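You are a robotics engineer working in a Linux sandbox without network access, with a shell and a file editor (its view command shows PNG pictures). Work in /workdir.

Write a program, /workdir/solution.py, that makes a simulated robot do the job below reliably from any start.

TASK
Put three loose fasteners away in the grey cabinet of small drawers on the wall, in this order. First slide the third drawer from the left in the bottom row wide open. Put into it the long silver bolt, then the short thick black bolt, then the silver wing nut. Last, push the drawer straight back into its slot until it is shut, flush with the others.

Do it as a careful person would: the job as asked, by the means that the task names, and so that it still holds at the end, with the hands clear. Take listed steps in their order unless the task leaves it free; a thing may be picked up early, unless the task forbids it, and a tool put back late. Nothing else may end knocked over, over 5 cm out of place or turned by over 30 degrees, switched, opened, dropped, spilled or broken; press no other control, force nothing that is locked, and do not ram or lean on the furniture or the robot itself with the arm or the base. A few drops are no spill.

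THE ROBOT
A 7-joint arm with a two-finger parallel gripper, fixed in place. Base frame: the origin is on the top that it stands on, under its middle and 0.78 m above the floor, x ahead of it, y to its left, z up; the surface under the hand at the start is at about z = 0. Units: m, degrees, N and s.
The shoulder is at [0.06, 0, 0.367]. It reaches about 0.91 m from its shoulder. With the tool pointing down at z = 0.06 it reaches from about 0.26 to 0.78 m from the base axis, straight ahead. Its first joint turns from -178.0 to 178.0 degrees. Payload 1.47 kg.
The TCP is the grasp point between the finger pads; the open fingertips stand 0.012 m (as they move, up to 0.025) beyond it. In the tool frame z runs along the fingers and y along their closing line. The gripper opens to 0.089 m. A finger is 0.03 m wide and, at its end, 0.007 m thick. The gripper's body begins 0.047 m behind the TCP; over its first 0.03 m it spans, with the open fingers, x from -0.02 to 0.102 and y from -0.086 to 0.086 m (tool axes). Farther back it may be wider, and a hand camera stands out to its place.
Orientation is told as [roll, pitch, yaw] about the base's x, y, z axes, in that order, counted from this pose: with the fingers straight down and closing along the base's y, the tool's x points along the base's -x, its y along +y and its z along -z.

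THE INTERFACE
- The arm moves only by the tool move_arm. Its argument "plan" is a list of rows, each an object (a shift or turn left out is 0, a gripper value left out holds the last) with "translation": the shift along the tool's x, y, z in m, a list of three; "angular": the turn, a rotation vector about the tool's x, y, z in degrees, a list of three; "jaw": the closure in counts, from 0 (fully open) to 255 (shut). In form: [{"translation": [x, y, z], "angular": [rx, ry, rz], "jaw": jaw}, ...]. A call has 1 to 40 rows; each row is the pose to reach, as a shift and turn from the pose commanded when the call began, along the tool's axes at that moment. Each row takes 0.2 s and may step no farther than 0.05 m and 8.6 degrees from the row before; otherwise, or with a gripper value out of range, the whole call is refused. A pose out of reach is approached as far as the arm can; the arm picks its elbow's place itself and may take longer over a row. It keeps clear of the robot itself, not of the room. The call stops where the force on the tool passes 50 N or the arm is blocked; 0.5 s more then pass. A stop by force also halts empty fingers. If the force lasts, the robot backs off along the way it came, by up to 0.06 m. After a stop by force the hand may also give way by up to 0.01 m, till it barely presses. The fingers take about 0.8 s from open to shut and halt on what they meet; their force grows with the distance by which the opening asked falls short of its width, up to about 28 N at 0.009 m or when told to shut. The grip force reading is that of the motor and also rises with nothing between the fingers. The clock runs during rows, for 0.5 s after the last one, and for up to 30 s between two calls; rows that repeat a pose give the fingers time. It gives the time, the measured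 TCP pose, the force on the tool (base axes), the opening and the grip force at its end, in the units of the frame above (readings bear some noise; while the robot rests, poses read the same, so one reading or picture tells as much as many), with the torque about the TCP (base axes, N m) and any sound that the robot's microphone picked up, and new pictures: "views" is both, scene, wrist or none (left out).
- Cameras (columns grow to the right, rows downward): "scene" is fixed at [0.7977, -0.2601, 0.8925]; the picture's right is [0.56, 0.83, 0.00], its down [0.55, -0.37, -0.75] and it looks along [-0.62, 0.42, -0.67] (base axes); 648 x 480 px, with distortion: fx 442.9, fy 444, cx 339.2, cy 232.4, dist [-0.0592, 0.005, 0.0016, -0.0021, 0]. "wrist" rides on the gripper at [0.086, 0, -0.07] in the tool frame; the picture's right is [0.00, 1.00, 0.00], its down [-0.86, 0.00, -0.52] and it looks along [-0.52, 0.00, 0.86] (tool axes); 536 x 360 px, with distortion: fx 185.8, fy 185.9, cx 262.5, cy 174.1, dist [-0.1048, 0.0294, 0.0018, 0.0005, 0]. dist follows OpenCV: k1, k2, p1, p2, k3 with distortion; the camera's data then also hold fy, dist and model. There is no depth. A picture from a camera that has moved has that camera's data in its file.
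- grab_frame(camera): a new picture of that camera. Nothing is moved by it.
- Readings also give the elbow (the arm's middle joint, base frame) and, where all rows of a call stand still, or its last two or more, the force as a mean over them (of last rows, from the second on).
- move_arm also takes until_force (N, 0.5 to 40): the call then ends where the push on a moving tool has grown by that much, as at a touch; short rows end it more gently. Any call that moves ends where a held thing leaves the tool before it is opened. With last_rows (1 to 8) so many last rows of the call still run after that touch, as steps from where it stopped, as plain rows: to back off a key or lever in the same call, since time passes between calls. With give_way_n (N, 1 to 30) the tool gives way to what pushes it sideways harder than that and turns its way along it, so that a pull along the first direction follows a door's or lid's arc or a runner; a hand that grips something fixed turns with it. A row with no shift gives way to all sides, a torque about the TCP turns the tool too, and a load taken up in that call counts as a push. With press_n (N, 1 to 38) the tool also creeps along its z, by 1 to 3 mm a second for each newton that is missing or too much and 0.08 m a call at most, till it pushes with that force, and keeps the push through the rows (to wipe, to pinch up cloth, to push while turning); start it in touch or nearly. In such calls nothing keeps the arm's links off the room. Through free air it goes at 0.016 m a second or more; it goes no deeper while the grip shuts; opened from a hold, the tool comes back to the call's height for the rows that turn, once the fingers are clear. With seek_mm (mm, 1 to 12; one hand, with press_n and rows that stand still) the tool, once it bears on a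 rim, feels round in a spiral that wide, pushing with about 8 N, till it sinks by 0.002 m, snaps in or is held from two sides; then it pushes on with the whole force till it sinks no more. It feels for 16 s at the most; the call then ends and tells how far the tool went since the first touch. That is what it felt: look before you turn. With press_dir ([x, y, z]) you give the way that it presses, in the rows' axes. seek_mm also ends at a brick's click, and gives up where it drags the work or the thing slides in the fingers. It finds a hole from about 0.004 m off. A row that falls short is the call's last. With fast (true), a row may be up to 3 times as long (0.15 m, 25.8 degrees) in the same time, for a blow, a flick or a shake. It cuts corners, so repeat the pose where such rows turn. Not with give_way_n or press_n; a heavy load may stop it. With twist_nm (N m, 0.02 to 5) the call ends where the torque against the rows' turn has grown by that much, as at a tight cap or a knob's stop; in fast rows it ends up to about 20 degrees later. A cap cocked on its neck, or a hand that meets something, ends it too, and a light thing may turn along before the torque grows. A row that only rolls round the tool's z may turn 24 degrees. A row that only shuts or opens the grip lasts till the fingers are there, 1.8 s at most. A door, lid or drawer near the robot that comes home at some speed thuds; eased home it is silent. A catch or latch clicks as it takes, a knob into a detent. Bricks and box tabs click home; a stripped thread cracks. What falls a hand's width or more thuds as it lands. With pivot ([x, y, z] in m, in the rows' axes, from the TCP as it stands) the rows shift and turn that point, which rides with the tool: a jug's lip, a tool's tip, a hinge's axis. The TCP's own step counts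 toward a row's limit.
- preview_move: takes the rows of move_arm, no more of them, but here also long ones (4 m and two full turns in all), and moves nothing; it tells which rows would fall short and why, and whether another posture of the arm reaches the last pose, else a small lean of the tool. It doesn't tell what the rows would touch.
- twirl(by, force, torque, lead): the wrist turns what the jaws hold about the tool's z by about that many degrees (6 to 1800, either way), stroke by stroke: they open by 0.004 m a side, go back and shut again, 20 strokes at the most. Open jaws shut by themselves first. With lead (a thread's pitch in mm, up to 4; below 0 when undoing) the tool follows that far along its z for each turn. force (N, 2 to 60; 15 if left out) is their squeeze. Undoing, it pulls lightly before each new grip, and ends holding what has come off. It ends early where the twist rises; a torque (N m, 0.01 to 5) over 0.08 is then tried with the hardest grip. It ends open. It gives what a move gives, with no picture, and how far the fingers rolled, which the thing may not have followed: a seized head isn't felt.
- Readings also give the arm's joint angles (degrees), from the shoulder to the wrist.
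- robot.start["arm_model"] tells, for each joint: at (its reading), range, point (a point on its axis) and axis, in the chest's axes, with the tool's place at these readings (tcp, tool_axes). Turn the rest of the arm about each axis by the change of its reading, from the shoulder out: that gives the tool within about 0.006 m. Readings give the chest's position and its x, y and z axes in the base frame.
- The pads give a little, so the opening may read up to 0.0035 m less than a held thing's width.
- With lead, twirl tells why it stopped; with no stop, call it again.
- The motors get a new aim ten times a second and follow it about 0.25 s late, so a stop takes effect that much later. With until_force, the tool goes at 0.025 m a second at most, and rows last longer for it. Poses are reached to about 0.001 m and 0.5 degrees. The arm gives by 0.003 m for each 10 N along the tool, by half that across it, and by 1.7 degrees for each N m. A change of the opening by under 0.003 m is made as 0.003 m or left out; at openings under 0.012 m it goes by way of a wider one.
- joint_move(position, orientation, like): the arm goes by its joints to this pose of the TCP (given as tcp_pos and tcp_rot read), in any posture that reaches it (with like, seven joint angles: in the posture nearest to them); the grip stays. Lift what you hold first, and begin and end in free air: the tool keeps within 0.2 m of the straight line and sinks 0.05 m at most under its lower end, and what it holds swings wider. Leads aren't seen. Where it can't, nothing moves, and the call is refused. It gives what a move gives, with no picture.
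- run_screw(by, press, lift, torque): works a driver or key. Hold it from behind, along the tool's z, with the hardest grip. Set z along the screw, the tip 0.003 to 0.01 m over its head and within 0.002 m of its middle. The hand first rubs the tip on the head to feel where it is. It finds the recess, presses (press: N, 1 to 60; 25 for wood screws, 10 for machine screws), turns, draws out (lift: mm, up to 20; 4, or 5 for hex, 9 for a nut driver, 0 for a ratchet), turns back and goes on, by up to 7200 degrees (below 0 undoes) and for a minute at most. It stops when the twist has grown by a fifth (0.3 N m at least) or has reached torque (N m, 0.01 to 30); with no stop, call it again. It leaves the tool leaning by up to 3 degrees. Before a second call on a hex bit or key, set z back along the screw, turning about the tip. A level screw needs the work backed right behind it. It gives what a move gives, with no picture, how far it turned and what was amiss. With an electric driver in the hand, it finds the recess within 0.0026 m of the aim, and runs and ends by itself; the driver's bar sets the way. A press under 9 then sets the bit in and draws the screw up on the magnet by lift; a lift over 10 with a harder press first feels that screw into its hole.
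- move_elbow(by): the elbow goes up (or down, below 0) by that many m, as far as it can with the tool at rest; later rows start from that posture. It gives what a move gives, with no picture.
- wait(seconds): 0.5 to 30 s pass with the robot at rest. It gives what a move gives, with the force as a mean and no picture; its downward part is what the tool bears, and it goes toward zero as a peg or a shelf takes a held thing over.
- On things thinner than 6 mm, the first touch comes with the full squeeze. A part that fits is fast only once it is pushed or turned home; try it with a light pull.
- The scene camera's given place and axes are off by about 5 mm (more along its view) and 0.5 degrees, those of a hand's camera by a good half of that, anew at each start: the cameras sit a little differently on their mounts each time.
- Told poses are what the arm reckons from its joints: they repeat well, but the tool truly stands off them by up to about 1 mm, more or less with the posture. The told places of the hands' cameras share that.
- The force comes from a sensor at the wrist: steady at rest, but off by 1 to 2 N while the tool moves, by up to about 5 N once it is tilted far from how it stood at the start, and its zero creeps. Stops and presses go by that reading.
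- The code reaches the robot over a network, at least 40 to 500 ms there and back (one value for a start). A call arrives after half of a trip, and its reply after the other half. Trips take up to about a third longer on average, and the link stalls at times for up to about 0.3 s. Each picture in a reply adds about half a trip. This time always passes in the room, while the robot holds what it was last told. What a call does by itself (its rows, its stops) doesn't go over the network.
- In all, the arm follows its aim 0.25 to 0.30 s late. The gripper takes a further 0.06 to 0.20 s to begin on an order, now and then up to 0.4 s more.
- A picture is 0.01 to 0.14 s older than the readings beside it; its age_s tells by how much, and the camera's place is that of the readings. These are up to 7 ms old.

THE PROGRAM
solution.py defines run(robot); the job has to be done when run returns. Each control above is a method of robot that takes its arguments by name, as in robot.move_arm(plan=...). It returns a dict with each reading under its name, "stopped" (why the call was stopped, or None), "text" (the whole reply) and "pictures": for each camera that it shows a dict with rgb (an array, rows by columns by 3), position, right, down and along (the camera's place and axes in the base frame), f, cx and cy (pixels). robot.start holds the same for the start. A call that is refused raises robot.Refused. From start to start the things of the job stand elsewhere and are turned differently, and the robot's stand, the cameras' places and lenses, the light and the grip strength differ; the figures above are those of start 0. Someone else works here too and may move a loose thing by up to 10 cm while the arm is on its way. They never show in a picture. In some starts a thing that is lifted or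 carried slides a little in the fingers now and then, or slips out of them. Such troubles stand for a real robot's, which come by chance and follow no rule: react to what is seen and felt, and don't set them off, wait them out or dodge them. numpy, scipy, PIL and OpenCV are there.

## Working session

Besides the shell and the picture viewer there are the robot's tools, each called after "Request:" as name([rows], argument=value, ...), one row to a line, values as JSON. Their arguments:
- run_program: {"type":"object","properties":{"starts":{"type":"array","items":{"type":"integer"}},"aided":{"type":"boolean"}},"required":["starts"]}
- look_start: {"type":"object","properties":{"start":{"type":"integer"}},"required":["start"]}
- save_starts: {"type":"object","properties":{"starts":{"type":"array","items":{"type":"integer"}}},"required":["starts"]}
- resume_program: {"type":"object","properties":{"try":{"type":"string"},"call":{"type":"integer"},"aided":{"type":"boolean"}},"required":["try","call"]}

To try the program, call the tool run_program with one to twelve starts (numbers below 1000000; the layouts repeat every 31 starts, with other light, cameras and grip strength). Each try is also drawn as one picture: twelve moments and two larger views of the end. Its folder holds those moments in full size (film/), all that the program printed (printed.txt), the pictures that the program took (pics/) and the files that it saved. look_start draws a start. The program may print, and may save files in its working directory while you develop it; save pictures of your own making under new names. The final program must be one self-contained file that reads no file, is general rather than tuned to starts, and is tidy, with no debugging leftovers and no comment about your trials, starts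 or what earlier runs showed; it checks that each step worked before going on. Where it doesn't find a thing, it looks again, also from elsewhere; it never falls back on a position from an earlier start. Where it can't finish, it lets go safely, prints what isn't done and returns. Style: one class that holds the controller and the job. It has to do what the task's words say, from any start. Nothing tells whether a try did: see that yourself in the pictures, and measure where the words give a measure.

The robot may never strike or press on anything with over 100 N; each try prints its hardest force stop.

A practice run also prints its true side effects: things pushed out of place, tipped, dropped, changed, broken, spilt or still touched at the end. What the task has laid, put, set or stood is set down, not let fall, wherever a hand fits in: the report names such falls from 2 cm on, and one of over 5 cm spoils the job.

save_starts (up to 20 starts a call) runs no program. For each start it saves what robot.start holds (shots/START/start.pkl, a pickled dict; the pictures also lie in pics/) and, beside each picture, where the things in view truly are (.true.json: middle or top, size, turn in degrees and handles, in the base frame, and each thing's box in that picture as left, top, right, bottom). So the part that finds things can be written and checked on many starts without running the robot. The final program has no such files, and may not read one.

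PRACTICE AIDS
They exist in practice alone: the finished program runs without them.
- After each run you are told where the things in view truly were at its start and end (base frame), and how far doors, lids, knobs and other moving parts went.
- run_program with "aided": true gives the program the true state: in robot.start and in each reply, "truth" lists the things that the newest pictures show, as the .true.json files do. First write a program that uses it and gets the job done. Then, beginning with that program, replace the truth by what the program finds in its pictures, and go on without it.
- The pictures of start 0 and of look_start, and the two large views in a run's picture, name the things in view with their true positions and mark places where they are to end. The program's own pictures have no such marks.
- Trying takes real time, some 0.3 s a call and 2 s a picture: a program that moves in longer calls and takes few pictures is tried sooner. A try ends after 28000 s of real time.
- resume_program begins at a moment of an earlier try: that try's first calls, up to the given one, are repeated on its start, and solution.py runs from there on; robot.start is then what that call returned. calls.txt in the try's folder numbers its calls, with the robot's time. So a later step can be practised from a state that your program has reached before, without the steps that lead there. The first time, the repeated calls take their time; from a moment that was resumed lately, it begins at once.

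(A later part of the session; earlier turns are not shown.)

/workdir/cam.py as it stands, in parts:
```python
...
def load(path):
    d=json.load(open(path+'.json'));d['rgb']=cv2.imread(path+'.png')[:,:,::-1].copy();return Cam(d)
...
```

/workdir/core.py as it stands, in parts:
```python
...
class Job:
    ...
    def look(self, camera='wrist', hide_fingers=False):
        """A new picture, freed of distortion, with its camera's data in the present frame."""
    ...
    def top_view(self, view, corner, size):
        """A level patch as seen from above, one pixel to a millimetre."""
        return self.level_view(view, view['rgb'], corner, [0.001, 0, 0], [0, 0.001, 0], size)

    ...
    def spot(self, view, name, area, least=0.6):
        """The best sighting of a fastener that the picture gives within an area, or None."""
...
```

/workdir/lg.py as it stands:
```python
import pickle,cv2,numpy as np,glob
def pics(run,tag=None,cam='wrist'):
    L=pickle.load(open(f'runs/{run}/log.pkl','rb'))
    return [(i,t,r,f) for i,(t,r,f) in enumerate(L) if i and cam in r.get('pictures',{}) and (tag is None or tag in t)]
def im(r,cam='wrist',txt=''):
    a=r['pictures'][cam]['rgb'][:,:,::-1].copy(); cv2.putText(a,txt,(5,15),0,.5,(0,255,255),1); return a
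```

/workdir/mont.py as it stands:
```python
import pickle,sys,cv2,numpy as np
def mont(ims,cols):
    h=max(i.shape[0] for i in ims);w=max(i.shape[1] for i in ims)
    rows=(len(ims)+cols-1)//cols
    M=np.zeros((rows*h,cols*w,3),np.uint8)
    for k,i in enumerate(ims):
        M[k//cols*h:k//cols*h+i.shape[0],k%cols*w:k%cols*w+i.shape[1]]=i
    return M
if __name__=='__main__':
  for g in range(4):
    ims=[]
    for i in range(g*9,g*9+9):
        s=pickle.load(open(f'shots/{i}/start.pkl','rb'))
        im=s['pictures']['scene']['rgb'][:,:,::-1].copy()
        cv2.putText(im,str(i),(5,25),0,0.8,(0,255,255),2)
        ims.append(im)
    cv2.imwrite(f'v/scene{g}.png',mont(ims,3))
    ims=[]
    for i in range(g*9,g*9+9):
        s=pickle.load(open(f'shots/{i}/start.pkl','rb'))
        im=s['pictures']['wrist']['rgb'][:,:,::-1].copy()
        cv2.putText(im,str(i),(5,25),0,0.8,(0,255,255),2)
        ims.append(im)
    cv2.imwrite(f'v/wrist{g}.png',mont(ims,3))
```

Request:
run_program(starts=[26,28,29,31,32,33], aided=true)

```text
start 26: the program ran to its end; ended at 611 s after 315 calls; force stops 0; side effects: none; picture: runs/015_start26/film.png
truly, at the start (base frame, m): bottom third small parts cabinet drawer middle [0.685, 0.094, 0.249], slid to 0.0 (shut 0.0, open 0.125); bolt middle [0.282, -0.264, 0.009], turned -19.0 degrees; bottom third small parts cabinet drawer inside top [0.687, 0.095, 0.232], turned -45.0 degrees; black bolt middle [0.494, -0.374, 0.008], turned -151.0 degrees; wing nut middle [0.529, -0.482, 0.01], turned -94.0 degrees
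truly, at the end (base frame, m): bottom third small parts cabinet drawer middle [0.597, 0.006, 0.249], slid to 0.1248 (shut 0.0, open 0.125); bolt middle [0.486, -0.261, 0.01], turned -112.0 degrees; black bolt middle [0.511, -0.386, 0.008], turned -138.0 degrees; wing nut middle [0.529, -0.482, 0.01], turned -94.0 degrees; job card middle [0.525, -0.309, 0.001], turned -53.0 degrees; measuring jug middle [0.66, -0.418, 0.065], turned -95.0 degrees; steel gear middle [0.456, -0.201, 0.009], turned -45.0 degrees; ink pad middle [0.643, -0.254, 0.008], turned -45.0 degrees; inspection stamp middle [0.573, -0.191, 0.031], turned -22.0 degrees; brass pulley middle [0.506, -0.152, 0.011], turned -45.0 degrees; digital scale tare button middle [0.381, -0.156, 0.019], slid to -0.0 (shut 0.0, open 0.002); soap cup middle [0.731, -0.299, 0.035], turned -57.0 degrees; ultrasonic bath timer knob middle [0.664, -0.175, 0.032], turned to 0.0 degrees (shut 0.0, open 270.0); ultrasonic bath power button middle [0.712, -0.214, 0.026], slid to -0.0 (shut 0.0, open 0.002); bath lid middle [0.709, -0.083, 0.196], turned -45.0 degrees; digital scale middle [0.403, -0.056, 0.009], turned -45.0 degrees
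truly, parts that move: bottom third small parts cabinet drawer slides from 0 (shut) to 125 (open) mm: 0 at the start, 0 to 124.8 on the way, 124.8 at the end; top second small parts cabinet drawer slides from 0 (shut) to 125 (open) mm: 0 at the start, 0 to 0 on the way, 0 at the end; top left small parts cabinet drawer slides from 0 (shut) to 125 (open) mm: 0 at the start, 0 to 0 on the way, 0 at the end; top third small parts cabinet drawer slides from 0 (shut) to 125 (open) mm: 0 at the start, 0 to 0 on the way, 0 at the end; second second small parts cabinet drawer slides from 0 (shut) to 125 (open) mm: 0 at the start, 0 to 0 on the way, 0 at the end; second left small parts cabinet drawer slides from 0 (shut) to 125 (open) mm: 0 at the start, 0 to 0 on the way, 0 at the end; second third small parts cabinet drawer slides from 0 (shut) to 125 (open) mm: 0 at the start, 0 to 0 on the way, 0 at the end; top right small parts cabinet drawer slides from 0 (shut) to 125 (open) mm: 0 at the start, 0 to 0 on the way, 0 at the end
Stopped: the long bolt could not be put away. Not done: put away the long bolt, put away the black bolt, put away the wing nut, shut the drawer.

start 28: the program ran to its end; ended at 712 s after 385 calls; force stops 0; side effects: none; picture: runs/015_start28/film.png
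truly, at the start (base frame, m): bottom third small parts cabinet drawer middle [0.721, 0.059, 0.249], slid to 0.0 (shut 0.0, open 0.125); bolt middle [0.236, -0.278, 0.009], turned -114.0 degrees; black bolt middle [0.506, -0.503, 0.008], turned -170.0 degrees; drill lever middle [0.305, 0.099, 0.263], turned to -0.0 degrees (shut 0.0, open 72.0); top second small parts cabinet drawer middle [0.652, 0.127, 0.468], slid to 0.0 (shut 0.0, open 0.125); top left small parts cabinet drawer middle [0.584, 0.196, 0.468], slid to 0.0 (shut 0.0, open 0.125); top third small parts cabinet drawer middle [0.721, 0.059, 0.468], slid to 0.0 (shut 0.0, open 0.125)
truly, at the end (base frame, m): bottom third small parts cabinet drawer middle [0.637, -0.026, 0.249], slid to 0.1192 (shut 0.0, open 0.125); bolt middle [0.657, -0.024, 0.238], turned -126.0 degrees; digital scale tare button middle [0.416, -0.191, 0.019], slid to -0.0 (shut 0.0, open 0.002); steel gear middle [0.491, -0.238, 0.009], turned -46.0 degrees; job card middle [0.559, -0.339, 0.001], turned -51.0 degrees; inspection stamp middle [0.608, -0.226, 0.031], turned -22.0 degrees; brass pulley middle [0.556, -0.187, 0.011], turned -47.0 degrees; measuring jug middle [0.695, -0.453, 0.065], turned -95.0 degrees; ink pad middle [0.679, -0.29, 0.008], turned -45.0 degrees; digital scale middle [0.438, -0.092, 0.009], turned -45.0 degrees; ultrasonic bath timer knob middle [0.7, -0.211, 0.032], turned to 0.0 degrees (shut 0.0, open 270.0)
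truly, parts that move: bottom third small parts cabinet drawer slides from 0 (shut) to 125 (open) mm: 0 at the start, 0 to 124.8 on the way, 119.2 at the end; drill lever turns from 0 (shut) to 72 (open) degrees: -0 at the start, -0 to -0 on the way, -0 at the end; top second small parts cabinet drawer slides from 0 (shut) to 125 (open) mm: 0 at the start, 0 to 0 on the way, 0 at the end; top left small parts cabinet drawer slides from 0 (shut) to 125 (open) mm: 0 at the start, 0 to 0 on the way, 0 at the end; top third small parts cabinet drawer slides from 0 (shut) to 125 (open) mm: 0 at the start, 0 to 0 on the way, 0 at the end; second left small parts cabinet drawer slides from 0 (shut) to 125 (open) mm: 0 at the start, 0 to 0 on the way, 0 at the end; second second small parts cabinet drawer slides from 0 (shut) to 125 (open) mm: 0 at the start, 0 to 0 on the way, 0 at the end; second third small parts cabinet drawer slides from 0 (shut) to 125 (open) mm: 0 at the start, 0 to 0 on the way, 0 at the end
Stopped: the wing nut was not found. Not done: put away the wing nut, shut the drawer.

start 29: the program ran to its end; ended at 615 s after 315 calls; force stops 0; side effects: wing nut was dropped, not set down; big bolt was dropped, not set down; hex bolt was dropped, not set down; picture: runs/015_start29/film.png
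truly, at the start (base frame, m): bottom third small parts cabinet drawer middle [0.685, 0.165, 0.249], slid to 0.0 (shut 0.0, open 0.125); bolt middle [0.192, -0.275, 0.009], turned 25.0 degrees; bottom third small parts cabinet drawer inside top [0.687, 0.166, 0.232], turned -45.0 degrees; black bolt middle [0.427, -0.401, 0.008], turned 123.0 degrees; wing nut middle [0.337, -0.433, 0.01], turned 73.0 degrees
truly, at the end (base frame, m): bottom third small parts cabinet drawer middle [0.685, 0.165, 0.249], slid to 0.0 (shut 0.0, open 0.125); bottom third small parts cabinet drawer inside top [0.687, 0.166, 0.232], turned -45.0 degrees; black bolt middle [0.665, 0.138, 0.24], turned -95.0 degrees; wing nut middle [0.696, 0.137, 0.238], turned -119.0 degrees; second third small parts cabinet drawer middle [0.685, 0.165, 0.395], slid to 0.0 (shut 0.0, open 0.125); third third small parts cabinet drawer middle [0.685, 0.165, 0.322], slid to 0.0 (shut 0.0, open 0.125); bath lid middle [0.709, -0.012, 0.196], turned -45.0 degrees; second second small parts cabinet drawer middle [0.617, 0.233, 0.395], slid to 0.0 (shut 0.0, open 0.125); third second small parts cabinet drawer middle [0.617, 0.233, 0.322], slid to 0.0 (shut 0.0, open 0.125); second right small parts cabinet drawer middle [0.754, 0.096, 0.395], slid to 0.0 (shut 0.0, open 0.125); third right small parts cabinet drawer middle [0.754, 0.096, 0.322], slid to 0.0 (shut 0.0, open 0.125); top third small parts cabinet drawer middle [0.685, 0.165, 0.468], slid to 0.0 (shut 0.0, open 0.125); top second small parts cabinet drawer middle [0.617, 0.233, 0.468], slid to 0.0 (shut 0.0, open 0.125); bottom second small parts cabinet drawer middle [0.617, 0.233, 0.249], slid to 0.0 (shut 0.0, open 0.125); top right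 small parts cabinet drawer middle [0.754, 0.096, 0.468], slid to 0.0 (shut 0.0, open 0.125); bottom right small parts cabinet drawer middle [0.754, 0.096, 0.249], slid to 0.0 (shut 0.0, open 0.125)
truly, parts that move: bottom third small parts cabinet drawer slides from 0 (shut) to 125 (open) mm: 0 at the start, 0 to 124.8 on the way, 0 at the end; top second small parts cabinet drawer slides from 0 (shut) to 125 (open) mm: 0 at the start, 0 to 0 on the way, 0 at the end; top third small parts cabinet drawer slides from 0 (shut) to 125 (open) mm: 0 at the start, 0 to 0 on the way, 0 at the end; top left small parts cabinet drawer slides from 0 (shut) to 125 (open) mm: 0 at the start, 0 to 0 on the way, 0 at the end; second second small parts cabinet drawer slides from 0 (shut) to 125 (open) mm: 0 at the start, 0 to 0 on the way, 0 at the end; second third small parts cabinet drawer slides from 0 (shut) to 125 (open) mm: 0 at the start, 0 to 0 on the way, 0 at the end; top right small parts cabinet drawer slides from 0 (shut) to 125 (open) mm: 0 at the start, 0 to 0 on the way, 0 at the end; second left small parts cabinet drawer slides from 0 (shut) to 125 (open) mm: 0 at the start, 0 to 0 on the way, 0 at the end

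start 31: the program ran to its end; ended at 433 s after 242 calls; force stops 0; side effects: hex bolt was dropped, not set down; picture: runs/015_start31/film.png
truly, at the start (base frame, m): bottom third small parts cabinet drawer middle [0.318, 0.551, 0.249], slid to 0.0 (shut 0.0, open 0.125); bolt middle [0.405, 0.072, 0.009], turned -149.0 degrees; black bolt middle [0.231, 0.014, 0.008], turned 52.0 degrees; wing nut middle [0.394, -0.115, 0.01], turned -32.0 degrees; top third small parts cabinet drawer middle [0.318, 0.551, 0.468], slid to 0.0 (shut 0.0, open 0.125); top right small parts cabinet drawer middle [0.416, 0.551, 0.468], slid to 0.0 (shut 0.0, open 0.125); top second small parts cabinet drawer middle [0.221, 0.551, 0.468], slid to 0.0 (shut 0.0, open 0.125); second third small parts cabinet drawer middle [0.318, 0.551, 0.395], slid to 0.0 (shut 0.0, open 0.125); second right small parts cabinet drawer middle [0.416, 0.551, 0.395], slid to 0.0 (shut 0.0, open 0.125); second second small parts cabinet drawer middle [0.221, 0.551, 0.395], slid to 0.0 (shut 0.0, open 0.125); top left small parts cabinet drawer middle [0.124, 0.551, 0.468], slid to 0.0 (shut 0.0, open 0.125); third third small parts cabinet drawer middle [0.318, 0.551, 0.322], slid to 0.0 (shut 0.0, open 0.125); third right small parts cabinet drawer middle [0.416, 0.551, 0.322], slid to 0.0 (shut 0.0, open 0.125); second left small parts cabinet drawer middle [0.124, 0.551, 0.395], slid to 0.0 (shut 0.0, open 0.125); third second small parts cabinet drawer middle [0.221, 0.551, 0.322], slid to 0.0 (shut 0.0, open 0.125); third left small parts cabinet drawer middle [0.124, 0.551, 0.322], slid to 0.0 (shut 0.0, open 0.125)
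truly, at the end (base frame, m): bottom third small parts cabinet drawer middle [0.318, 0.426, 0.249], slid to 0.1248 (shut 0.0, open 0.125); bolt middle [0.374, 0.224, 0.009], turned 30.0 degrees; bottom third small parts cabinet drawer inside top [0.318, 0.428, 0.232], turned 0.0 degrees; black bolt middle [0.231, 0.014, 0.008], turned 52.0 degrees; wing nut middle [0.394, -0.115, 0.01], turned -32.0 degrees; digital scale tare button middle [0.28, 0.159, 0.019], slid to -0.0 (shut 0.0, open 0.002); steel gear middle [0.365, 0.18, 0.009], turned 0.0 degrees; digital scale middle [0.225, 0.245, 0.009], turned 0.0 degrees; hand file middle [-0.036, 0.188, 0.011], turned -176.0 degrees; aluminium blank middle [0.075, 0.245, 0.006], turned 14.0 degrees; brass pulley middle [0.376, 0.25, 0.011], turned 3.0 degrees; drill lever middle [-0.005, 0.286, 0.263], turned to -0.0 degrees (shut 0.0, open 72.0); job card middle [0.485, 0.155, 0.001], turned -6.0 degrees; aluminium blank middle [0.096, 0.3, 0.006], turned -27.0 degrees; table clamp screw middle [-0.05, 0.257, 0.036], turned to 0.0 degrees (shut 0.0, open 360.0); drill switch middle [-0.05, 0.289, 0.192], turned to 0.0 degrees (shut 0.0, open 24.0)
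truly, parts that move: bottom third small parts cabinet drawer slides from 0 (shut) to 125 (open) mm: 0 at the start, 0 to 124.8 on the way, 124.8 at the end; top third small parts cabinet drawer slides from 0 (shut) to 125 (open) mm: 0 at the start, 0 to 0 on the way, 0 at the end; top right small parts cabinet drawer slides from 0 (shut) to 125 (open) mm: 0 at the start, 0 to 0 on the way, 0 at the end; top second small parts cabinet drawer slides from 0 (shut) to 125 (open) mm: 0 at the start, 0 to 0 on the way, 0 at the end; second third small parts cabinet drawer slides from 0 (shut) to 125 (open) mm: 0 at the start, 0 to 0 on the way, 0 at the end; second right small parts cabinet drawer slides from 0 (shut) to 125 (open) mm: 0 at the start, 0 to 0 on the way, 0 at the end; second second small parts cabinet drawer slides from 0 (shut) to 125 (open) mm: 0 at the start, 0 to 0 on the way, 0 at the end; top left small parts cabinet drawer slides from 0 (shut) to 125 (open) mm: 0 at the start, 0 to 0 on the way, 0 at the end
Stopped: the long bolt could not be put away. Not done: put away the long bolt, put away the black bolt, put away the wing nut, shut the drawer.

start 32: the program ran to its end; ended at 882 s after 439 calls; force stops 0; side effects: wing nut was dropped, not set down; picture: runs/015_start32/film.png
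truly, at the start (base frame, m): bottom third small parts cabinet drawer middle [0.756, 0.094, 0.249], slid to 0.0 (shut 0.0, open 0.125); bolt middle [0.294, -0.351, 0.009], turned -171.0 degrees; black bolt middle [0.467, -0.317, 0.008], turned 55.0 degrees; wing nut middle [0.514, -0.402, 0.01], turned -52.0 degrees; top left small parts cabinet drawer middle [0.619, 0.231, 0.468], slid to 0.0 (shut 0.0, open 0.125); drill lever middle [0.34, 0.135, 0.263], turned to -0.0 degrees (shut 0.0, open 72.0); top second small parts cabinet drawer middle [0.688, 0.162, 0.468], slid to 0.0 (shut 0.0, open 0.125); second left small parts cabinet drawer middle [0.619, 0.231, 0.395], slid to 0.0 (shut 0.0, open 0.125); second second small parts cabinet drawer middle [0.688, 0.162, 0.395], slid to 0.0 (shut 0.0, open 0.125); top third small parts cabinet drawer middle [0.756, 0.094, 0.468], slid to 0.0 (shut 0.0, open 0.125); third left small parts cabinet drawer middle [0.619, 0.231, 0.322], slid to 0.0 (shut 0.0, open 0.125); third second small parts cabinet drawer middle [0.688, 0.162, 0.322], slid to 0.0 (shut 0.0, open 0.125); second third small parts cabinet drawer middle [0.756, 0.094, 0.395], slid to 0.0 (shut 0.0, open 0.125); drill switch middle [0.31, 0.169, 0.192], turned to 0.0 degrees (shut 0.0, open 24.0); bottom left small parts cabinet drawer middle [0.619, 0.231, 0.249], slid to 0.0 (shut 0.0, open 0.125); top right small parts cabinet drawer middle [0.825, 0.025, 0.468], slid to 0.0 (shut 0.0, open 0.125)
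truly, at the end (base frame, m): bottom third small parts cabinet drawer middle [0.669, 0.007, 0.249], slid to 0.1234 (shut 0.0, open 0.125); bolt middle [0.674, 0.015, 0.24], turned 49.0 degrees; bottom third small parts cabinet drawer inside top [0.67, 0.008, 0.232], turned -45.0 degrees; black bolt middle [0.643, -0.019, 0.248], turned -68.0 degrees; wing nut middle [0.587, -0.11, 0.011], turned -18.0 degrees; measuring jug middle [0.73, -0.419, 0.065], turned -94.0 degrees; job card middle [0.599, -0.314, 0.001], turned -55.0 degrees; ink pad middle [0.714, -0.254, 0.008], turned -45.0 degrees; inspection stamp middle [0.644, -0.191, 0.031], turned -22.0 degrees; soap cup middle [0.801, -0.299, 0.035], turned -57.0 degrees; steel gear middle [0.527, -0.202, 0.009], turned -45.0 degrees; ultrasonic bath timer knob middle [0.735, -0.175, 0.032], turned to 0.0 degrees (shut 0.0, open 270.0); ultrasonic bath power button middle [0.782, -0.214, 0.026], slid to -0.0 (shut 0.0, open 0.002); brass pulley middle [0.576, -0.152, 0.011], turned -45.0 degrees; bath lid middle [0.779, -0.083, 0.196], turned -45.0 degrees; digital scale tare button middle [0.452, -0.156, 0.019], slid to -0.0 (shut 0.0, open 0.002)
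truly, parts that move: bottom third small parts cabinet drawer slides from 0 (shut) to 125 (open) mm: 0 at the start, 0 to 124.8 on the way, 123.4 at the end; top left small parts cabinet drawer slides from 0 (shut) to 125 (open) mm: 0 at the start, 0 to 0 on the way, 0 at the end; drill lever turns from 0 (shut) to 72 (open) degrees: -0 at the start, -0 to -0 on the way, -0 at the end; top second small parts cabinet drawer slides from 0 (shut) to 125 (open) mm: 0 at the start, 0 to 0 on the way, 0 at the end; second left small parts cabinet drawer slides from 0 (shut) to 125 (open) mm: 0 at the start, 0 to 0 on the way, 0 at the end; second second small parts cabinet drawer slides from 0 (shut) to 125 (open) mm: 0 at the start, 0 to 0 on the way, 0 at the end; top third small parts cabinet drawer slides from 0 (shut) to 125 (open) mm: 0 at the start, 0 to 0 on the way, 0 at the end; third left small parts cabinet drawer slides from 0 (shut) to 125 (open) mm: 0 at the start, 0 to 0 on the way, 0 at the end
Stopped: the wing nut could not be put away. Not done: put away the wing nut, shut the drawer.

start 33: the program ran to its end; ended at 589 s after 313 calls; force stops 0; side effects: none; picture: runs/015_start33/film.png
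truly, at the start (base frame, m): bottom third small parts cabinet drawer middle [0.418, 0.551, 0.249], slid to 0.0 (shut 0.0, open 0.125); bolt middle [0.455, 0.001, 0.009], turned 23.0 degrees; bottom third small parts cabinet drawer inside top [0.418, 0.552, 0.232], turned 0.0 degrees; black bolt middle [0.331, 0.01, 0.008], turned 81.0 degrees; wing nut middle [0.579, 0.055, 0.01], turned -11.0 degrees; top second small parts cabinet drawer middle [0.321, 0.551, 0.468], slid to 0.0 (shut 0.0, open 0.125); top third small parts cabinet drawer middle [0.418, 0.551, 0.468], slid to 0.0 (shut 0.0, open 0.125); second second small parts cabinet drawer middle [0.321, 0.551, 0.395], slid to 0.0 (shut 0.0, open 0.125); top left small parts cabinet drawer middle [0.224, 0.551, 0.468], slid to 0.0 (shut 0.0, open 0.125); second third small parts cabinet drawer middle [0.418, 0.551, 0.395], slid to 0.0 (shut 0.0, open 0.125); second left small parts cabinet drawer middle [0.224, 0.551, 0.395], slid to 0.0 (shut 0.0, open 0.125); top right small parts cabinet drawer middle [0.515, 0.551, 0.468], slid to 0.0 (shut 0.0, open 0.125); third second small parts cabinet drawer middle [0.321, 0.551, 0.322], slid to 0.0 (shut 0.0, open 0.125); third third small parts cabinet drawer middle [0.418, 0.551, 0.322], slid to 0.0 (shut 0.0, open 0.125); second right small parts cabinet drawer middle [0.515, 0.551, 0.395], slid to 0.0 (shut 0.0, open 0.125); third left small parts cabinet drawer middle [0.224, 0.551, 0.322], slid to 0.0 (shut 0.0, open 0.125)
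truly, at the end (base frame, m): bottom third small parts cabinet drawer middle [0.418, 0.426, 0.249], slid to 0.1248 (shut 0.0, open 0.125); bolt middle [0.629, 0.184, 0.009], turned 11.0 degrees; black bolt middle [0.331, 0.01, 0.008], turned 81.0 degrees; wing nut middle [0.579, 0.054, 0.01], turned -11.0 degrees; job card middle [0.603, 0.124, 0.001], turned 13.0 degrees; measuring jug middle [0.762, 0.17, 0.065], turned -50.0 degrees; steel gear middle [0.465, 0.18, 0.009], turned 0.0 degrees; inspection stamp middle [0.54, 0.27, 0.031], turned 23.0 degrees; ink pad middle [0.635, 0.275, 0.008], turned 0.0 degrees; brass pulley middle [0.465, 0.25, 0.011], turned 0.0 degrees; digital scale tare button middle [0.38, 0.159, 0.019], slid to -0.0 (shut 0.0, open 0.002); ultrasonic bath timer knob middle [0.594, 0.346, 0.032], turned to 0.0 degrees (shut 0.0, open 270.0); soap cup middle [0.728, 0.305, 0.035], turned -12.0 degrees; ultrasonic bath power button middle [0.654, 0.352, 0.026], slid to -0.0 (shut 0.0, open 0.002); bath lid middle [0.56, 0.442, 0.196], turned 0.0 degrees; digital scale middle [0.325, 0.245, 0.009], turned 0.0 degrees
truly, parts that move: bottom third small parts cabinet drawer slides from 0 (shut) to 125 (open) mm: 0 at the start, 0 to 124.8 on the way, 124.8 at the end; top second small parts cabinet drawer slides from 0 (shut) to 125 (open) mm: 0 at the start, 0 to 0 on the way, 0 at the end; top third small parts cabinet drawer slides from 0 (shut) to 125 (open) mm: 0 at the start, 0 to 0 on the way, 0 at the end; second second small parts cabinet drawer slides from 0 (shut) to 125 (open) mm: 0 at the start, 0 to 0 on the way, 0 at the end; top left small parts cabinet drawer slides from 0 (shut) to 125 (open) mm: 0 at the start, 0 to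 0 on the way, 0 at the end; second third small parts cabinet drawer slides from 0 (shut) to 125 (open) mm: 0 at the start, 0 to 0 on the way, 0 at the end; second left small parts cabinet drawer slides from 0 (shut) to 125 (open) mm: 0 at the start, 0 to 0 on the way, 0 at the end; top right small parts cabinet drawer slides from 0 (shut) to 125 (open) mm: 0 at the start, 0 to 0 on the way, 0 at the end
Stopped: the long bolt could not be put away. Not done: put away the long bolt, put away the black bolt, put away the wing nut, shut the drawer.
```

```bash
cd /workdir && python3 rep.py 015 | cut -c1-170 | awk 'NR<=140'
```

```text
== 015_start26 grid 0.46 0.37 0.58 0.39 gain frame ['[-0.6  1.2] yaw 0.04'] calls 221
 43 pick>lift                m t94 [ -27.6 -467.3  135.4] F   g23 stopped in row 6: the held thing left the tool 
   empty grasp  54 
    DROP long bolt [   0. -212.  345.]
    CHANGE long bolt [ 227. -341.    0.] side -111.7 along 19.8 dh 140 [bolt [116 -321 10] -59 2]
   empty grasp  92 
    CHANGE long bolt [ 226. -356.    0.] side -110.4 along 34.8 dh 137 [bolt [116 -321 10] -59 2]
   empty grasp 115 
    CHANGE long bolt [ 226. -356.    0.] side -110.4 along 34.8 dh 137 [bolt [116 -321 10] -59 2]
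   empty grasp 138 
    CHANGE long bolt [ 110. -319.    0.] side 6.1 along -2.6 dh -34 [bolt [116 -321 10] -59 2]
    CHANGE long bolt [ 205. -380.   28.] side -94.0 along 57.6 dh -30 [bolt [111 -323 10] -69 2]
    CHANGE long bolt [ 190. -376.    0.] side -79.0 along 53.1 dh 60 [bolt [111 -323 10] -69 2]
    CHANGE long bolt [  99. -341.    0.] side 11.6 along 17.8 dh -34 [bolt [111 -323 10] -68 2]
   empty grasp 227 
    CHANGE long bolt [  99. -342.    0.] side 11.7 along 18.8 dh -34 [bolt [111 -323 10] -68 2]
   empty grasp 250 
    CHANGE long bolt [ 195. -296.    0.] side -85.0 along -28.0 dh -119 [bolt [110 -324 10] -67 2]
    CHANGE long bolt [ 223. -366.    0.] side -113.0 along 42.2 dh 145 [bolt [110 -324 10] -67 2]
   empty grasp 292 
    CHANGE long bolt [ 187. -384.    0.] side -76.8 along 60.3 dh 151 [bolt [110 -324 10] -67 2]
    [('bolt', [-32, -470, 9], 26, 0), ('black', [195, -398, 8], -106, 0), ('wing ', [297, -450, 10], -49, 0)]
== 015_start28 grid 0.51 0.29 0.43 0.42 0.48 gain 711 707 frame ['[1.3 0.1] yaw -0.03'] calls 263
    DROP long bolt [   0. -173.  345.]
    CHANGE long bolt [ -11. -360.    0.] side 0.8 along 4.6 dh -0 [bolt [-10 -355 16] -57 114]
    CHANGE long bolt [ -11. -360.    0.] side 0.8 along 4.6 dh -0 [bolt [-10 -355 16] -57 114]
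    CHANGE long bolt None  [bolt [-10 -355 16] -57 114]
    CHANGE long bolt [ -14. -354.    0.] side 3.7 along -1.5 dh 174 [bolt [-10 -355 16] -57 114]
    CHANGE long bolt [  -9. -358.   10.] side -0.9 along 2.6 dh -9 [bolt [-10 -355 16] -57 114]
    CHANGE long bolt [ -12. -360.    0.] side 1.7 along 4.6 dh -0 [bolt [-10 -355 16] -57 114]
    DROP black bolt [  49. -289.  306.]
    CHANGE black bolt [  23. -225.    0.] side -4.4 along 4.6 dh 1 [black [19 -220 8] -127 120]
    DROP black bolt [  14. -310.  220.]
    CHANGE wing nut [  47. -249.    0.] side -52.9 along 208.9 dh 82 [wing  [-6 -40 241] 101 0]
    CHANGE wing nut [  47. -249.    0.] side -52.9 along 208.4 dh 82 [wing  [-6 -40 241] 101 0]
    CHANGE wing nut [  58. -217.    0.] side -64.1 along 177.0 dh 55 [wing  [-6 -40 241] 101 0]
    CHANGE wing nut [  75. -219.    0.] side -81.1 along 179.0 dh -11 [wing  [-6 -40 241] 101 0]
    CHANGE wing nut [  74. -218.    0.] side -80.4 along 177.8 dh -11 [wing  [-6 -40 241] 101 0]
    CHANGE wing nut [  73. -225.    0.] side -79.1 along 185.0 dh -8 [wing  [-6 -40 241] 101 0]
    CHANGE wing nut None  [wing  [-6 -40 241] 101 0]
    CHANGE wing nut None  [wing  [-6 -40 241] 101 0]
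    [('bolt', [12, -34, 238], -81, 119), ('black', [-3, -90, 240], -90, 120), ('wing ', [-6, -40, 241], 101, 0)]
== 015_start29 grid 0.29 0.51 0.25 0.38 gain 310 780 563 frame ['[-0.3  1.5] yaw 0.11'] calls 227
    DROP long bolt [ -24. -469.  215.]
   long bolt  [-132. -438.] 162 side 7.0 along -3.5 dh -1 10 [l 0.83 [-132 -438] w 0.69 [-130 -439] l 0.35 [191 -618] l 0.48 [-291 -460]]
    REACH True tilt 4 clear 0.041
    DROP black bolt [ 193. -486.  171.]
    DROP black bolt [  72. -332.  285.]
    CHANGE black bolt [  21. -230.    2.] side -1.7 along -1.6 dh -142 [black [19 -232 10] -119 33]
    CHANGE black bolt [  21. -230.    2.] side -1.7 along -2.1 dh -175 [black [19 -232 10] -119 33]
    CHANGE black bolt [  17. -234.    0.] side 2.4 along 2.3 dh -43 [black [19 -232 10] -119 33]
    DROP wing nut [ 126. -502.  202.]
   wing nut  [-297. -453.] 132 side 444.2 along -49.7 dh 40 7 [w 0.67 [149 -507] w 0.68 [149 -507] w 0.63 [-297 -453]]
    CHANGE wing nut [ 149. -507.    0.] side -1.9 along 3.5 dh 4 [wing  [147 -503 5] 92 114]
    DROP wing nut [  43. -319.  286.]
   wing nut  [ 179. -517.] 174 side 1.3 along 2.8 dh 41 5 [w 0.73 [179 -517]]
   wing nut  [ 179. -517.] 9 side 1.3 along 2.8 dh 56 3 [w 0.71 [179 -517] w 0.32 [-291 -605]]
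    CHANGE wing nut [ 171. -506.    0.] side 9.3 along -8.2 dh -64 [wing  [180 -514 5] -47 114]
   empty grasp 258 
    CHANGE wing nut None  [wing  [172 -511 6] -20 90]
   wing nut  [ 168. -508.] 150 side 3.8 along -3.3 dh -10 9 [w 0.61 [168 -508] w 0.62 [168 -508] w 0.35 [-298 -452]]
    CHANGE wing nut [ 168. -509.    0.] side 3.8 along -2.3 dh -22 [wing  [172 -511 6] -20 90]
    [('bolt', [-1, -46, 237], 91, 172), ('black', [4, -92, 240], -50, 60), ('wing ', [2, -78, 255], -80, 93)]
== 015_start31 grid 0.30 0.50 0.44 0.39 gain frame ['[0.6 2. ] yaw 0.05'] calls 164
    DROP long bolt [  18. -276.  305.]
    CHANGE long bolt [  57. -255.    4.] side -4.6 along -1.1 dh -2 [bolt [52 -256 9] 32 0]
   long bolt  [-212. -466.] 93 side 261.4 along 210.2 dh 61 9 [l 0.43 [94 -608] l 0.77 [-212 -466] w 0.45 [-212 -463] l 0.36 [-190 -625]]
   long bolt  [-212. -499.] 264 side 261.4 along 242.8 dh -128 9 [l 0.43 [94 -608] l 0.73 [-212 -499] w 0.4 [-212 -465] l 0.38 [-189 -625]]
   long bolt  [-212. -491.] 267 side 261.3 along 235.2 dh -125 9 [l 0.41 [94 -608] l 0.71 [-212 -491] w 0.43 [-212 -463] l 0.37 [-190 -625]]
92 approach joint_move REFUSED it found no way there; nothin d
93 approach joint_move REFUSED it found no way there; nothin d
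94 approach joint_move REFUSED it found no way there; nothin d
95 approach joint_move REFUSED it found no way there; nothin d
   long bolt  [-212. -474.] 93 side 261.5 along 217.8 dh 61 9 [l 0.41 [94 -608] l 0.71 [-212 -474] w 0.44 [-212 -462] l 0.34 [-190 -625]]
103 approach joint_move REFUSED it found no way there; nothi d
104 approach joint_move REFUSED it found no way there; nothi d
105 approach joint_move REFUSED it found no way there; nothi d
106 approach joint_move REFUSED it found no way there; nothi d
107 approach joint_move REFUSED it found no way there; nothi d
   long bolt  [-212. -472.] 93 side 261.5 along 215.8 dh 61 9 [l 0.34 [60 -580] l 0.68 [-212 -472] w 0.48 [-212 -458] l 0.34 [-191 -625]]
115 approach joint_move REFUSED it found no way there; nothi d
116 approach joint_move REFUSED it found no way there; nothi d
117 approach joint_move REFUSED it found no way there; nothi d
118 approach joint_move REFUSED it found no way there; nothi d
119 approach joint_move REFUSED it found no way there; nothi d
120 approach joint_move REFUSED it found no way there; nothi d
   long bolt  [-212. -468.] 93 side 261.6 along 211.8 dh 61 9 [l 0.43 [94 -608] l 0.75 [-212 -468] w 0.45 [-212 -462] l 0.33 [-195 -626]]
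    CHANGE long bolt [  57. -255.    4.] side -4.6 along -1.1 dh -2 [bolt [52 -256 9] 32 0]
   empty grasp 150 
    CHANGE long bolt [  61. -259.    4.] side -5.5 along -0.1 dh -3 [bolt [55 -259 9] 30 0]
    CHANGE long bolt [  60. -258.    4.] side -5.0 along -0.6 dh -3 [bolt [55 -259 9] 30 0]
    CHANGE long bolt [  75. -222.    0.] side -19.8 along -37.0 dh 72 [bolt [55 -259 9] 30 0]
    CHANGE long bolt [  75. -222.    0.] side -19.9 along -36.9 dh 69 [bolt [55 -259 9] 30 0]
   long bolt  [-212. -498.] 264 side 264.6 along 238.8 dh -126 9 [l 0.44 [94 -608] l 0.69 [-212 -498] w 0.44 [-212 -462] l 0.32 [-194 -625]]
    [('bolt', [86, -411, 9], -149, 0), ('black', [-88, -469, 8], 52, 0), ('wing ', [75, -598, 10], -32, 0)]
== 015_start32 grid 0.30 0.38 0.21 0.41 gain 344 679 frame ['[-0.9  1.3] yaw 0.14'] calls 306
    DROP long bolt [  -3. -301.  310.]
    DROP black bolt [  56. -361.  221.]
    CHANGE black bolt [ 216. -343.    4.] side -5.5 along -1.8 dh 128 [black [211 -345 18] -116 90]
    CHANGE black bolt [ 204. -349.   18.] side 6.6 along 4.8 dh 128 [black [211 -345 18] -116 90]
    DROP black bolt [ 185. -340.  184.]
    CHANGE black bolt [ 170. -349.    4.] side -4.6 along -0.7 dh 85 [black [166 -350 18] -76 90]
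    DROP wing nut [  54. -304.  286.]
    CHANGE wing nut [ 237. -329.    0.] side -125.1 along 39.1 dh -18 [wing  [111 -290 10] -78 0]
    CHANGE wing nut [ 111. -295.    0.] side 0.2 along 5.1 dh -9 [wing  [111 -290 10] -78 0]
    DROP wing nut [   0. -194.  345.]
    CHANGE wing nut [ 234. -359.    0.] side -209.3 along 163.5 dh 63 [wing  [24 -196 11] 27 50]
    CHANGE wing nut [ 234. -359.    0.] side -209.3 along 163.5 dh 63 [wing  [24 -196 11] 27 50]
   empty grasp 253 
    CHANGE wing nut [ 237. -328.    0.] side -211.9 along 132.5 dh 60 [wing  [24 -196 11] 27 50]
    CHANGE wing nut [ 234. -360.    0.] side -209.9 along 163.8 dh 63 [wing  [24 -196 11] 27 50]
   empty grasp 296 
    CHANGE wing nut [ 237. -328.    0.] side -212.1 along 132.2 dh 60 [wing  [24 -196 11] 27 50]
   empty grasp 319 
    CHANGE wing nut [ 234. -359.    0.] side -209.6 along 163.2 dh 63 [wing  [24 -196 11] 27 50]
    CHANGE wing nut None  [wing  [24 -196 11] 27 50]
    CHANGE wing nut [ 234. -358.    0.] side -209.3 along 162.5 dh 63 [wing  [24 -196 11] 27 50]
   empty grasp 375 
    CHANGE wing nut [ 237. -328.    0.] side -211.9 along 132.0 dh 60 [wing  [24 -196 11] 27 50]
    CHANGE wing nut [ 237. -328.    0.] side -212.1 along 132.2 dh 60 [wing  [24 -196 11] 27 50]
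   empty grasp 417 
    CHANGE wing nut [ 237. -328.    0.] side -212.1 along 131.7 dh 60 [wing  [24 -196 11] 27 50]
    [('bolt', [-2, -46, 240], 94, 60), ('black', [0, -92, 248], -23, 90), ('wing ', [179, -454, 10], -7, 0)]
== 015_start33 grid 0.57 0.49 0.53 0.40 gain frame ['[0.3 1.4] yaw -0.00'] calls 211
    DROP long bolt [   0. -230.  345.]
    CHANGE long bolt [ 159. -402.    0.] side 50.4 along 103.0 dh -2 [bolt [210 -298 9] 11 0]
   empty grasp  64 
    CHANGE long bolt [ 237. -344.    0.] side -26.8 along 45.0 dh 82 [bolt [210 -298 9] 11 0]
    CHANGE long bolt [ 237. -344.    0.] side -26.6 along 45.2 dh 82 [bolt [210 -298 9] 11 0]
    CHANGE long bolt [ 188. -338.    0.] side 22.2 along 39.1 dh 1 [bolt [210 -298 9] 11 0]
    CHANGE long bolt [ 158. -399.    0.] side 52.7 along 100.6 dh -2 [bolt [211 -298 9] 11 0]
   empty grasp 145 
    CHANGE long bolt [ 237. -344.    0.] side -25.8 along 45.1 dh 82 [bolt [211 -298 9] 11 0]
    CHANGE long bolt [ 237. -344.    0.] side -25.7 along 45.1 dh 82 [bolt [211 -298 9] 11 0]
    CHANGE long bolt [ 159. -399.    0.] side 51.7 along 100.6 dh -2 [bolt [211 -298 9] 11 0]
    CHANGE long bolt [ 234. -344.    0.] side -23.2 along 45.6 dh 82 [bolt [211 -298 9] 11 0]
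    CHANGE long bolt [ 234. -344.    0.] side -23.2 along 45.6 dh 82 [bolt [211 -298 9] 11 0]
    CHANGE long bolt [ 169. -342.    2.] side 42.1 along 43.4 dh 1 [bolt [211 -298 9] 11 0]
   empty grasp 264 
    CHANGE long bolt [  39. -481.    0.] side 172.1 along 182.3 dh 10 [bolt [211 -298 9] 11 0]
```

```bash
cd /workdir && grep -H "left the tool" runs/*/dev.txt | sed -E 's/ F \[.*g[0-9]+ / /; s/stopped in//; s/: the held thing left the tool//; s/dev.txt//' | cut -c1-120; ls runs | wc -l; grep -n "wing nut" runs/015_start28/dev.txt | head -3 | cut -c1-150; awk '/PICK wing/{c++} c==1' runs/015_start28/dev.txt | head -30 | cut -c1-210
```

```text
runs/009_start20/: 31 carry>carry              m t69 [  19.2 -408.3  213.7]  row 5 
runs/009_start24/: 28 pick                     m t61 [-164.7 -499.   123.1]  row 5 
runs/011_start30/: 89 set_down                 m t192 [  0.5 -75.9 295.9]  row 10 
runs/012_start2/: 33 carry                    m t72 [  25.4 -396.7  215.5]  row 5 
runs/012_start4/: 33 carry                    m t73 [   2.9 -293.6  312.6]  row 11 
runs/013_start13/: 39 pick>lift                m t83 [-127.1 -512.7  144.9]  row 7 
runs/013_start13/: 50 pick>lift                m t101 [-124.9 -553.1  145.3]  row 8 
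runs/014_start17/: 41 carry                    m t80 [ -30.1 -388.6  263.4]  row 9 
runs/014_start23/: 43 pick>lift                m t84 [  36.6 -531.1  119. ]  row 5 
runs/015_start26/: 43 pick>lift                m t94 [ -27.6 -467.3  135.4]  row 6 
47
268:    SPOT wing nut  None  3 []
270:    SPOT wing nut  None  2 []
272:    SPOT wing nut  None  4 []
    PICK wing nut [  47. -249.   25.] 228 open 52
250 pick>descend             m t477 [  46.9 -248.7  135.6] F [ 0.1 -0.4  0.6] w51.7 [-23  24   0 119   0  36 154] g0  
251 pick>descend             m t482 [  46.9 -248.9   49.3] F [ 0.  -0.3  1.1] w51.7 [-24  36   1 118  -1  25 155] g0  
252 pick>descend             m t484 [  47.2 -249.3   36.3] F [-0.4 -0.5  1.3] w51.7 [-24  38   1 118  -1  24 154] g0 stopped in row 8: TOUCH 
253 pick>lift                m t487 [  45.8 -349.3  150.6] F [ 0.2 -0.6  0.5] w51.7 [-31  18  -3 126   2  36 142] g0  
    HELD False 51.7
254 search_strip>grip        m t488 [  45.8 -349.2  150.6] F [ 0.1 -0.7  0.4] w88.8 [-31  18  -3 126   2  36 142] g0  
255 approach>search_strip    j t490 [  79.6 -490.   250.3] F [ 0.4 -0.6  0.6] w88.8 [-50  12   0 115   0  52  84] g0  
    SPOT wing nut  None  3 []
257 approach>search_strip    j t493 [ 259.8 -470.   199.8] F [ 0.4 -0.8  0.7] w88.8 [-47  53  -1  59   1  68  87] g0  
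    SPOT wing nut  None  2 []
259 approach>search_strip    j t496 [ -80.5 -469.9  200.6] F [ 0.4 -0.9  0.7] w88.8 [-50 -11   0 152   0  39  85] g0  
    SPOT wing nut  None  3 []
261 search_changes>grip      m t498 [ -80.1 -470.   200.5] F [ 0.3 -0.8  0.7] w88.8 [-50 -11   0 152   0  39  85] g0  
262 search_changes>search_changes j t500 [ -60.  -321.3  250. ] F [ 0.4 -0.6  0.7] w88.8 [-27 -10   0 141   0  49 108] g0  
    SPOT wing nut CH (array([  45., -249.]), 3) err side -51.4 along 208.9 dh 82 3 [('w', 0.52, [57, -217]), ('w', 0.61, [45, -249])]
264 search_changes>search_changes j t504 [ 140.  -319.9  250.5] F [ 0.5 -0.6  0.6] w88.8 [-34  25   1  97   0  58 102] g0  
    SPOT wing nut CH (array([  48., -248.]), 162) err side -54.4 along 207.9 dh 61 4 [('w', 0.57, [48, -248])]
266 search_changes>search_changes j t507 [  80.6 -489.6  250.4] F [ 0.4 -0.2  0.7] w88.8 [-50  12  -1 115   0  53  84] g0  
    SPOT wing nut CH None  3 []
    CHANGE wing nut [  47. -249.    0.] err side -52.9 along 208.4 dh 82 [('wing ', [-6, -40, 241], 101, 0)]
268 approach                 j t511 [  36.2 -350.1  150.5] F [ 0.4 -0.8  0.7] w88.8 [-33  17  -1 128   0  35   8] g0  
    REACH True tilt 0 clear 0.328
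```

```bash
cd /workdir && awk '/GAIN 711/{print; exit} /PICK|HELD|DROP|CHANGE|GAIN|set_down|put_back|carry|pick>grip|SPOT long bolt  \(/{print}' runs/015_start28/dev.txt | sed -E 's/\[[ 0-9-]+\] g/g/; s/array//' | cut -c1-170
```

```text
    GAIN 0 [('bolt', [-106, -512, 9], -69, 0), ('black', [244, -480, 8], -125, 0)]
    SPOT long bolt  (([-102., -515.]), 294) err side -3.6 along 3.2 dh 3 7 [('l', 0.83, [-102, -515]), ('w', 0.61, [-105, -507])]
    SPOT long bolt  (([-102., -514.]), 291) err side -2.4 along 3.5 dh -0 6 [('l', 0.85, [-102, -514]), ('w', 0.55, [-111, -490]), ('l', 0.86, [-102, -514]), ('w', 0.48, 
    PICK long bolt [-100. -519.   25.] 291 open 36
 44 pick>grip                m t92 [-100.3 -517.9   26.5] F [ 0.  -0.3  0.6] w9.9 g28  
    HELD True 9.9
 46 carry>carry              m t98 [   0.2 -172.1  344.6] F [-0.2 -0.4 -0.3] w9.9 g28  
 47 carry>grip               m t99 [   0.  -172.4  344.5] F [ 0.6 -0.6  0.4] w50.0 g0  
 48 carry                    w t102 [   0.  -172.4  344.6] F [ 0.4 -0.4  0.5] w50.0 g0  
    DROP long bolt [   0. -173.  345.]
    CHANGE long bolt [ -11. -360.    0.] err side 0.8 along 4.6 dh -0 [('bolt', [-10, -355, 16], -57, 114)]
    PICK long bolt [  -8. -364.   25.] 303 open 36
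    HELD False 35.6
    CHANGE long bolt [ -11. -360.    0.] err side 0.8 along 4.6 dh -0 [('bolt', [-10, -355, 16], -57, 114)]
    PICK long bolt [ -13. -357.   25.] 303 open 36
    HELD False 35.1
    CHANGE long bolt None  [('bolt', [-10, -355, 16], -57, 114)]
    CHANGE long bolt [ -14. -354.    0.] err side 3.7 along -1.5 dh 174 [('bolt', [-10, -355, 16], -57, 114)]
    PICK long bolt [ -16. -350.   25.] 297 open 36
    HELD False 36.4
    CHANGE long bolt [  -9. -358.   10.] err side -0.9 along 2.6 dh -9 [('bolt', [-10, -355, 16], -57, 114)]
    PICK long bolt [  -7. -363.   35.] 294 open 36
    HELD False 36.4
    CHANGE long bolt [ -12. -360.    0.] err side 1.7 along 4.6 dh -0 [('bolt', [-10, -355, 16], -57, 114)]
    PICK long bolt [  -9. -364.   25.] 303 open 46
163 pick>grip                m t302 [  -8.8 -363.6   35.3] F [0.9 1.2 3.5] w15.5 g28  
    HELD True 15.5
165 carry>carry              m t307 [   0.1 -240.2  345.2] F [ 0.5 -0.4 -0.4] w15.5 g28  
166 set_down                 m t310 [  0.5 -82.4 344.3] F [ 0.1 -0.7  0.1] w15.5 g28  
167 set_down                 m t314 [  0.2 -46.4 277.7] F [ 0.4 -0.3  0.7] w12.5 g28 stopped in row 18: TOUCH 
168 set_down>grip            m t316 [  0.2 -46.6 277.6] F [ 0.5 -0.6  0.3] w17.2 g0  
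169 set_down                 m t319 [ -0.  -82.6 344.9] F [ 0.3 -0.3  0.1] w17.2 g0  
    GAIN 711 [('bolt', [11, -35, 238], -81, 119), ('black', [244, -480, 8], -125, 0), ('wing ', [-7, -41, 241], 101, 0)]
```

```bash
cd /workdir && cat > t25.py <<'EOF'
from lg import *
import core
from mont import mont
np.set_printoptions(suppress=True,linewidth=200,precision=0)
def job(run):
    L=pickle.load(open(f'runs/{run}/log.pkl','rb'))
    class R:
        start=L[0][1]
        def grab_frame(s,camera): return s.rep
    j=core.Job(R()); j.origin,j.axes=L[-1][2]
    return j,L
def view(j,r):
    j.robot.rep=r; return j.look(hide_fingers=True)
def crop(j,v,p,n=100,k=2):
    top=np.nan_to_num(j.top_view(v,np.r_[p[0]/1e3-n/1e3,p[1]/1e3-n/1e3,.008],(2*n+1,2*n+1)))
    return np.ascontiguousarray((cv2.resize(top,None,fx=k,fy=k,interpolation=cv2.INTER_CUBIC).clip(0,170)[::-1,:,::-1]*1.5).astype(np.uint8))
if __name__=='__main__':
    ims=[]
    j,L=job('015_start31')
    P=[r for t,r,f in L[1:] if r.get('pictures') and 'search_strip' in t]
    for r in P[4:7]:
        v=view(j,r); s=j.spot(v,'long bolt',core.CLEAR_STRIP); print(v['place']*1e3,s and (s.score*100,s.place*1e3))
        ims.append(crop(j,v,(-212,-466)))
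    for run,p in (('015_start31',(55,-259)),('015_start26',(150,-330)),('015_start33',(200,-320))):
        j,L=job(run)
        Q=[r for t,r,f in L[1:] if r.get('pictures') and 'search_ch' in t]
        ims.append(crop(j,view(j,Q[1]),p))
    cv2.imwrite('v/a.png',mont(ims,3))
EOF
python3 t25.py
```

```text
[  80. -577.  319.] None
[ 259. -557.  268.] None
[ -43. -554.  267.] (np.float64(76.73348002477523), array([-212., -466.,    0.]))
```

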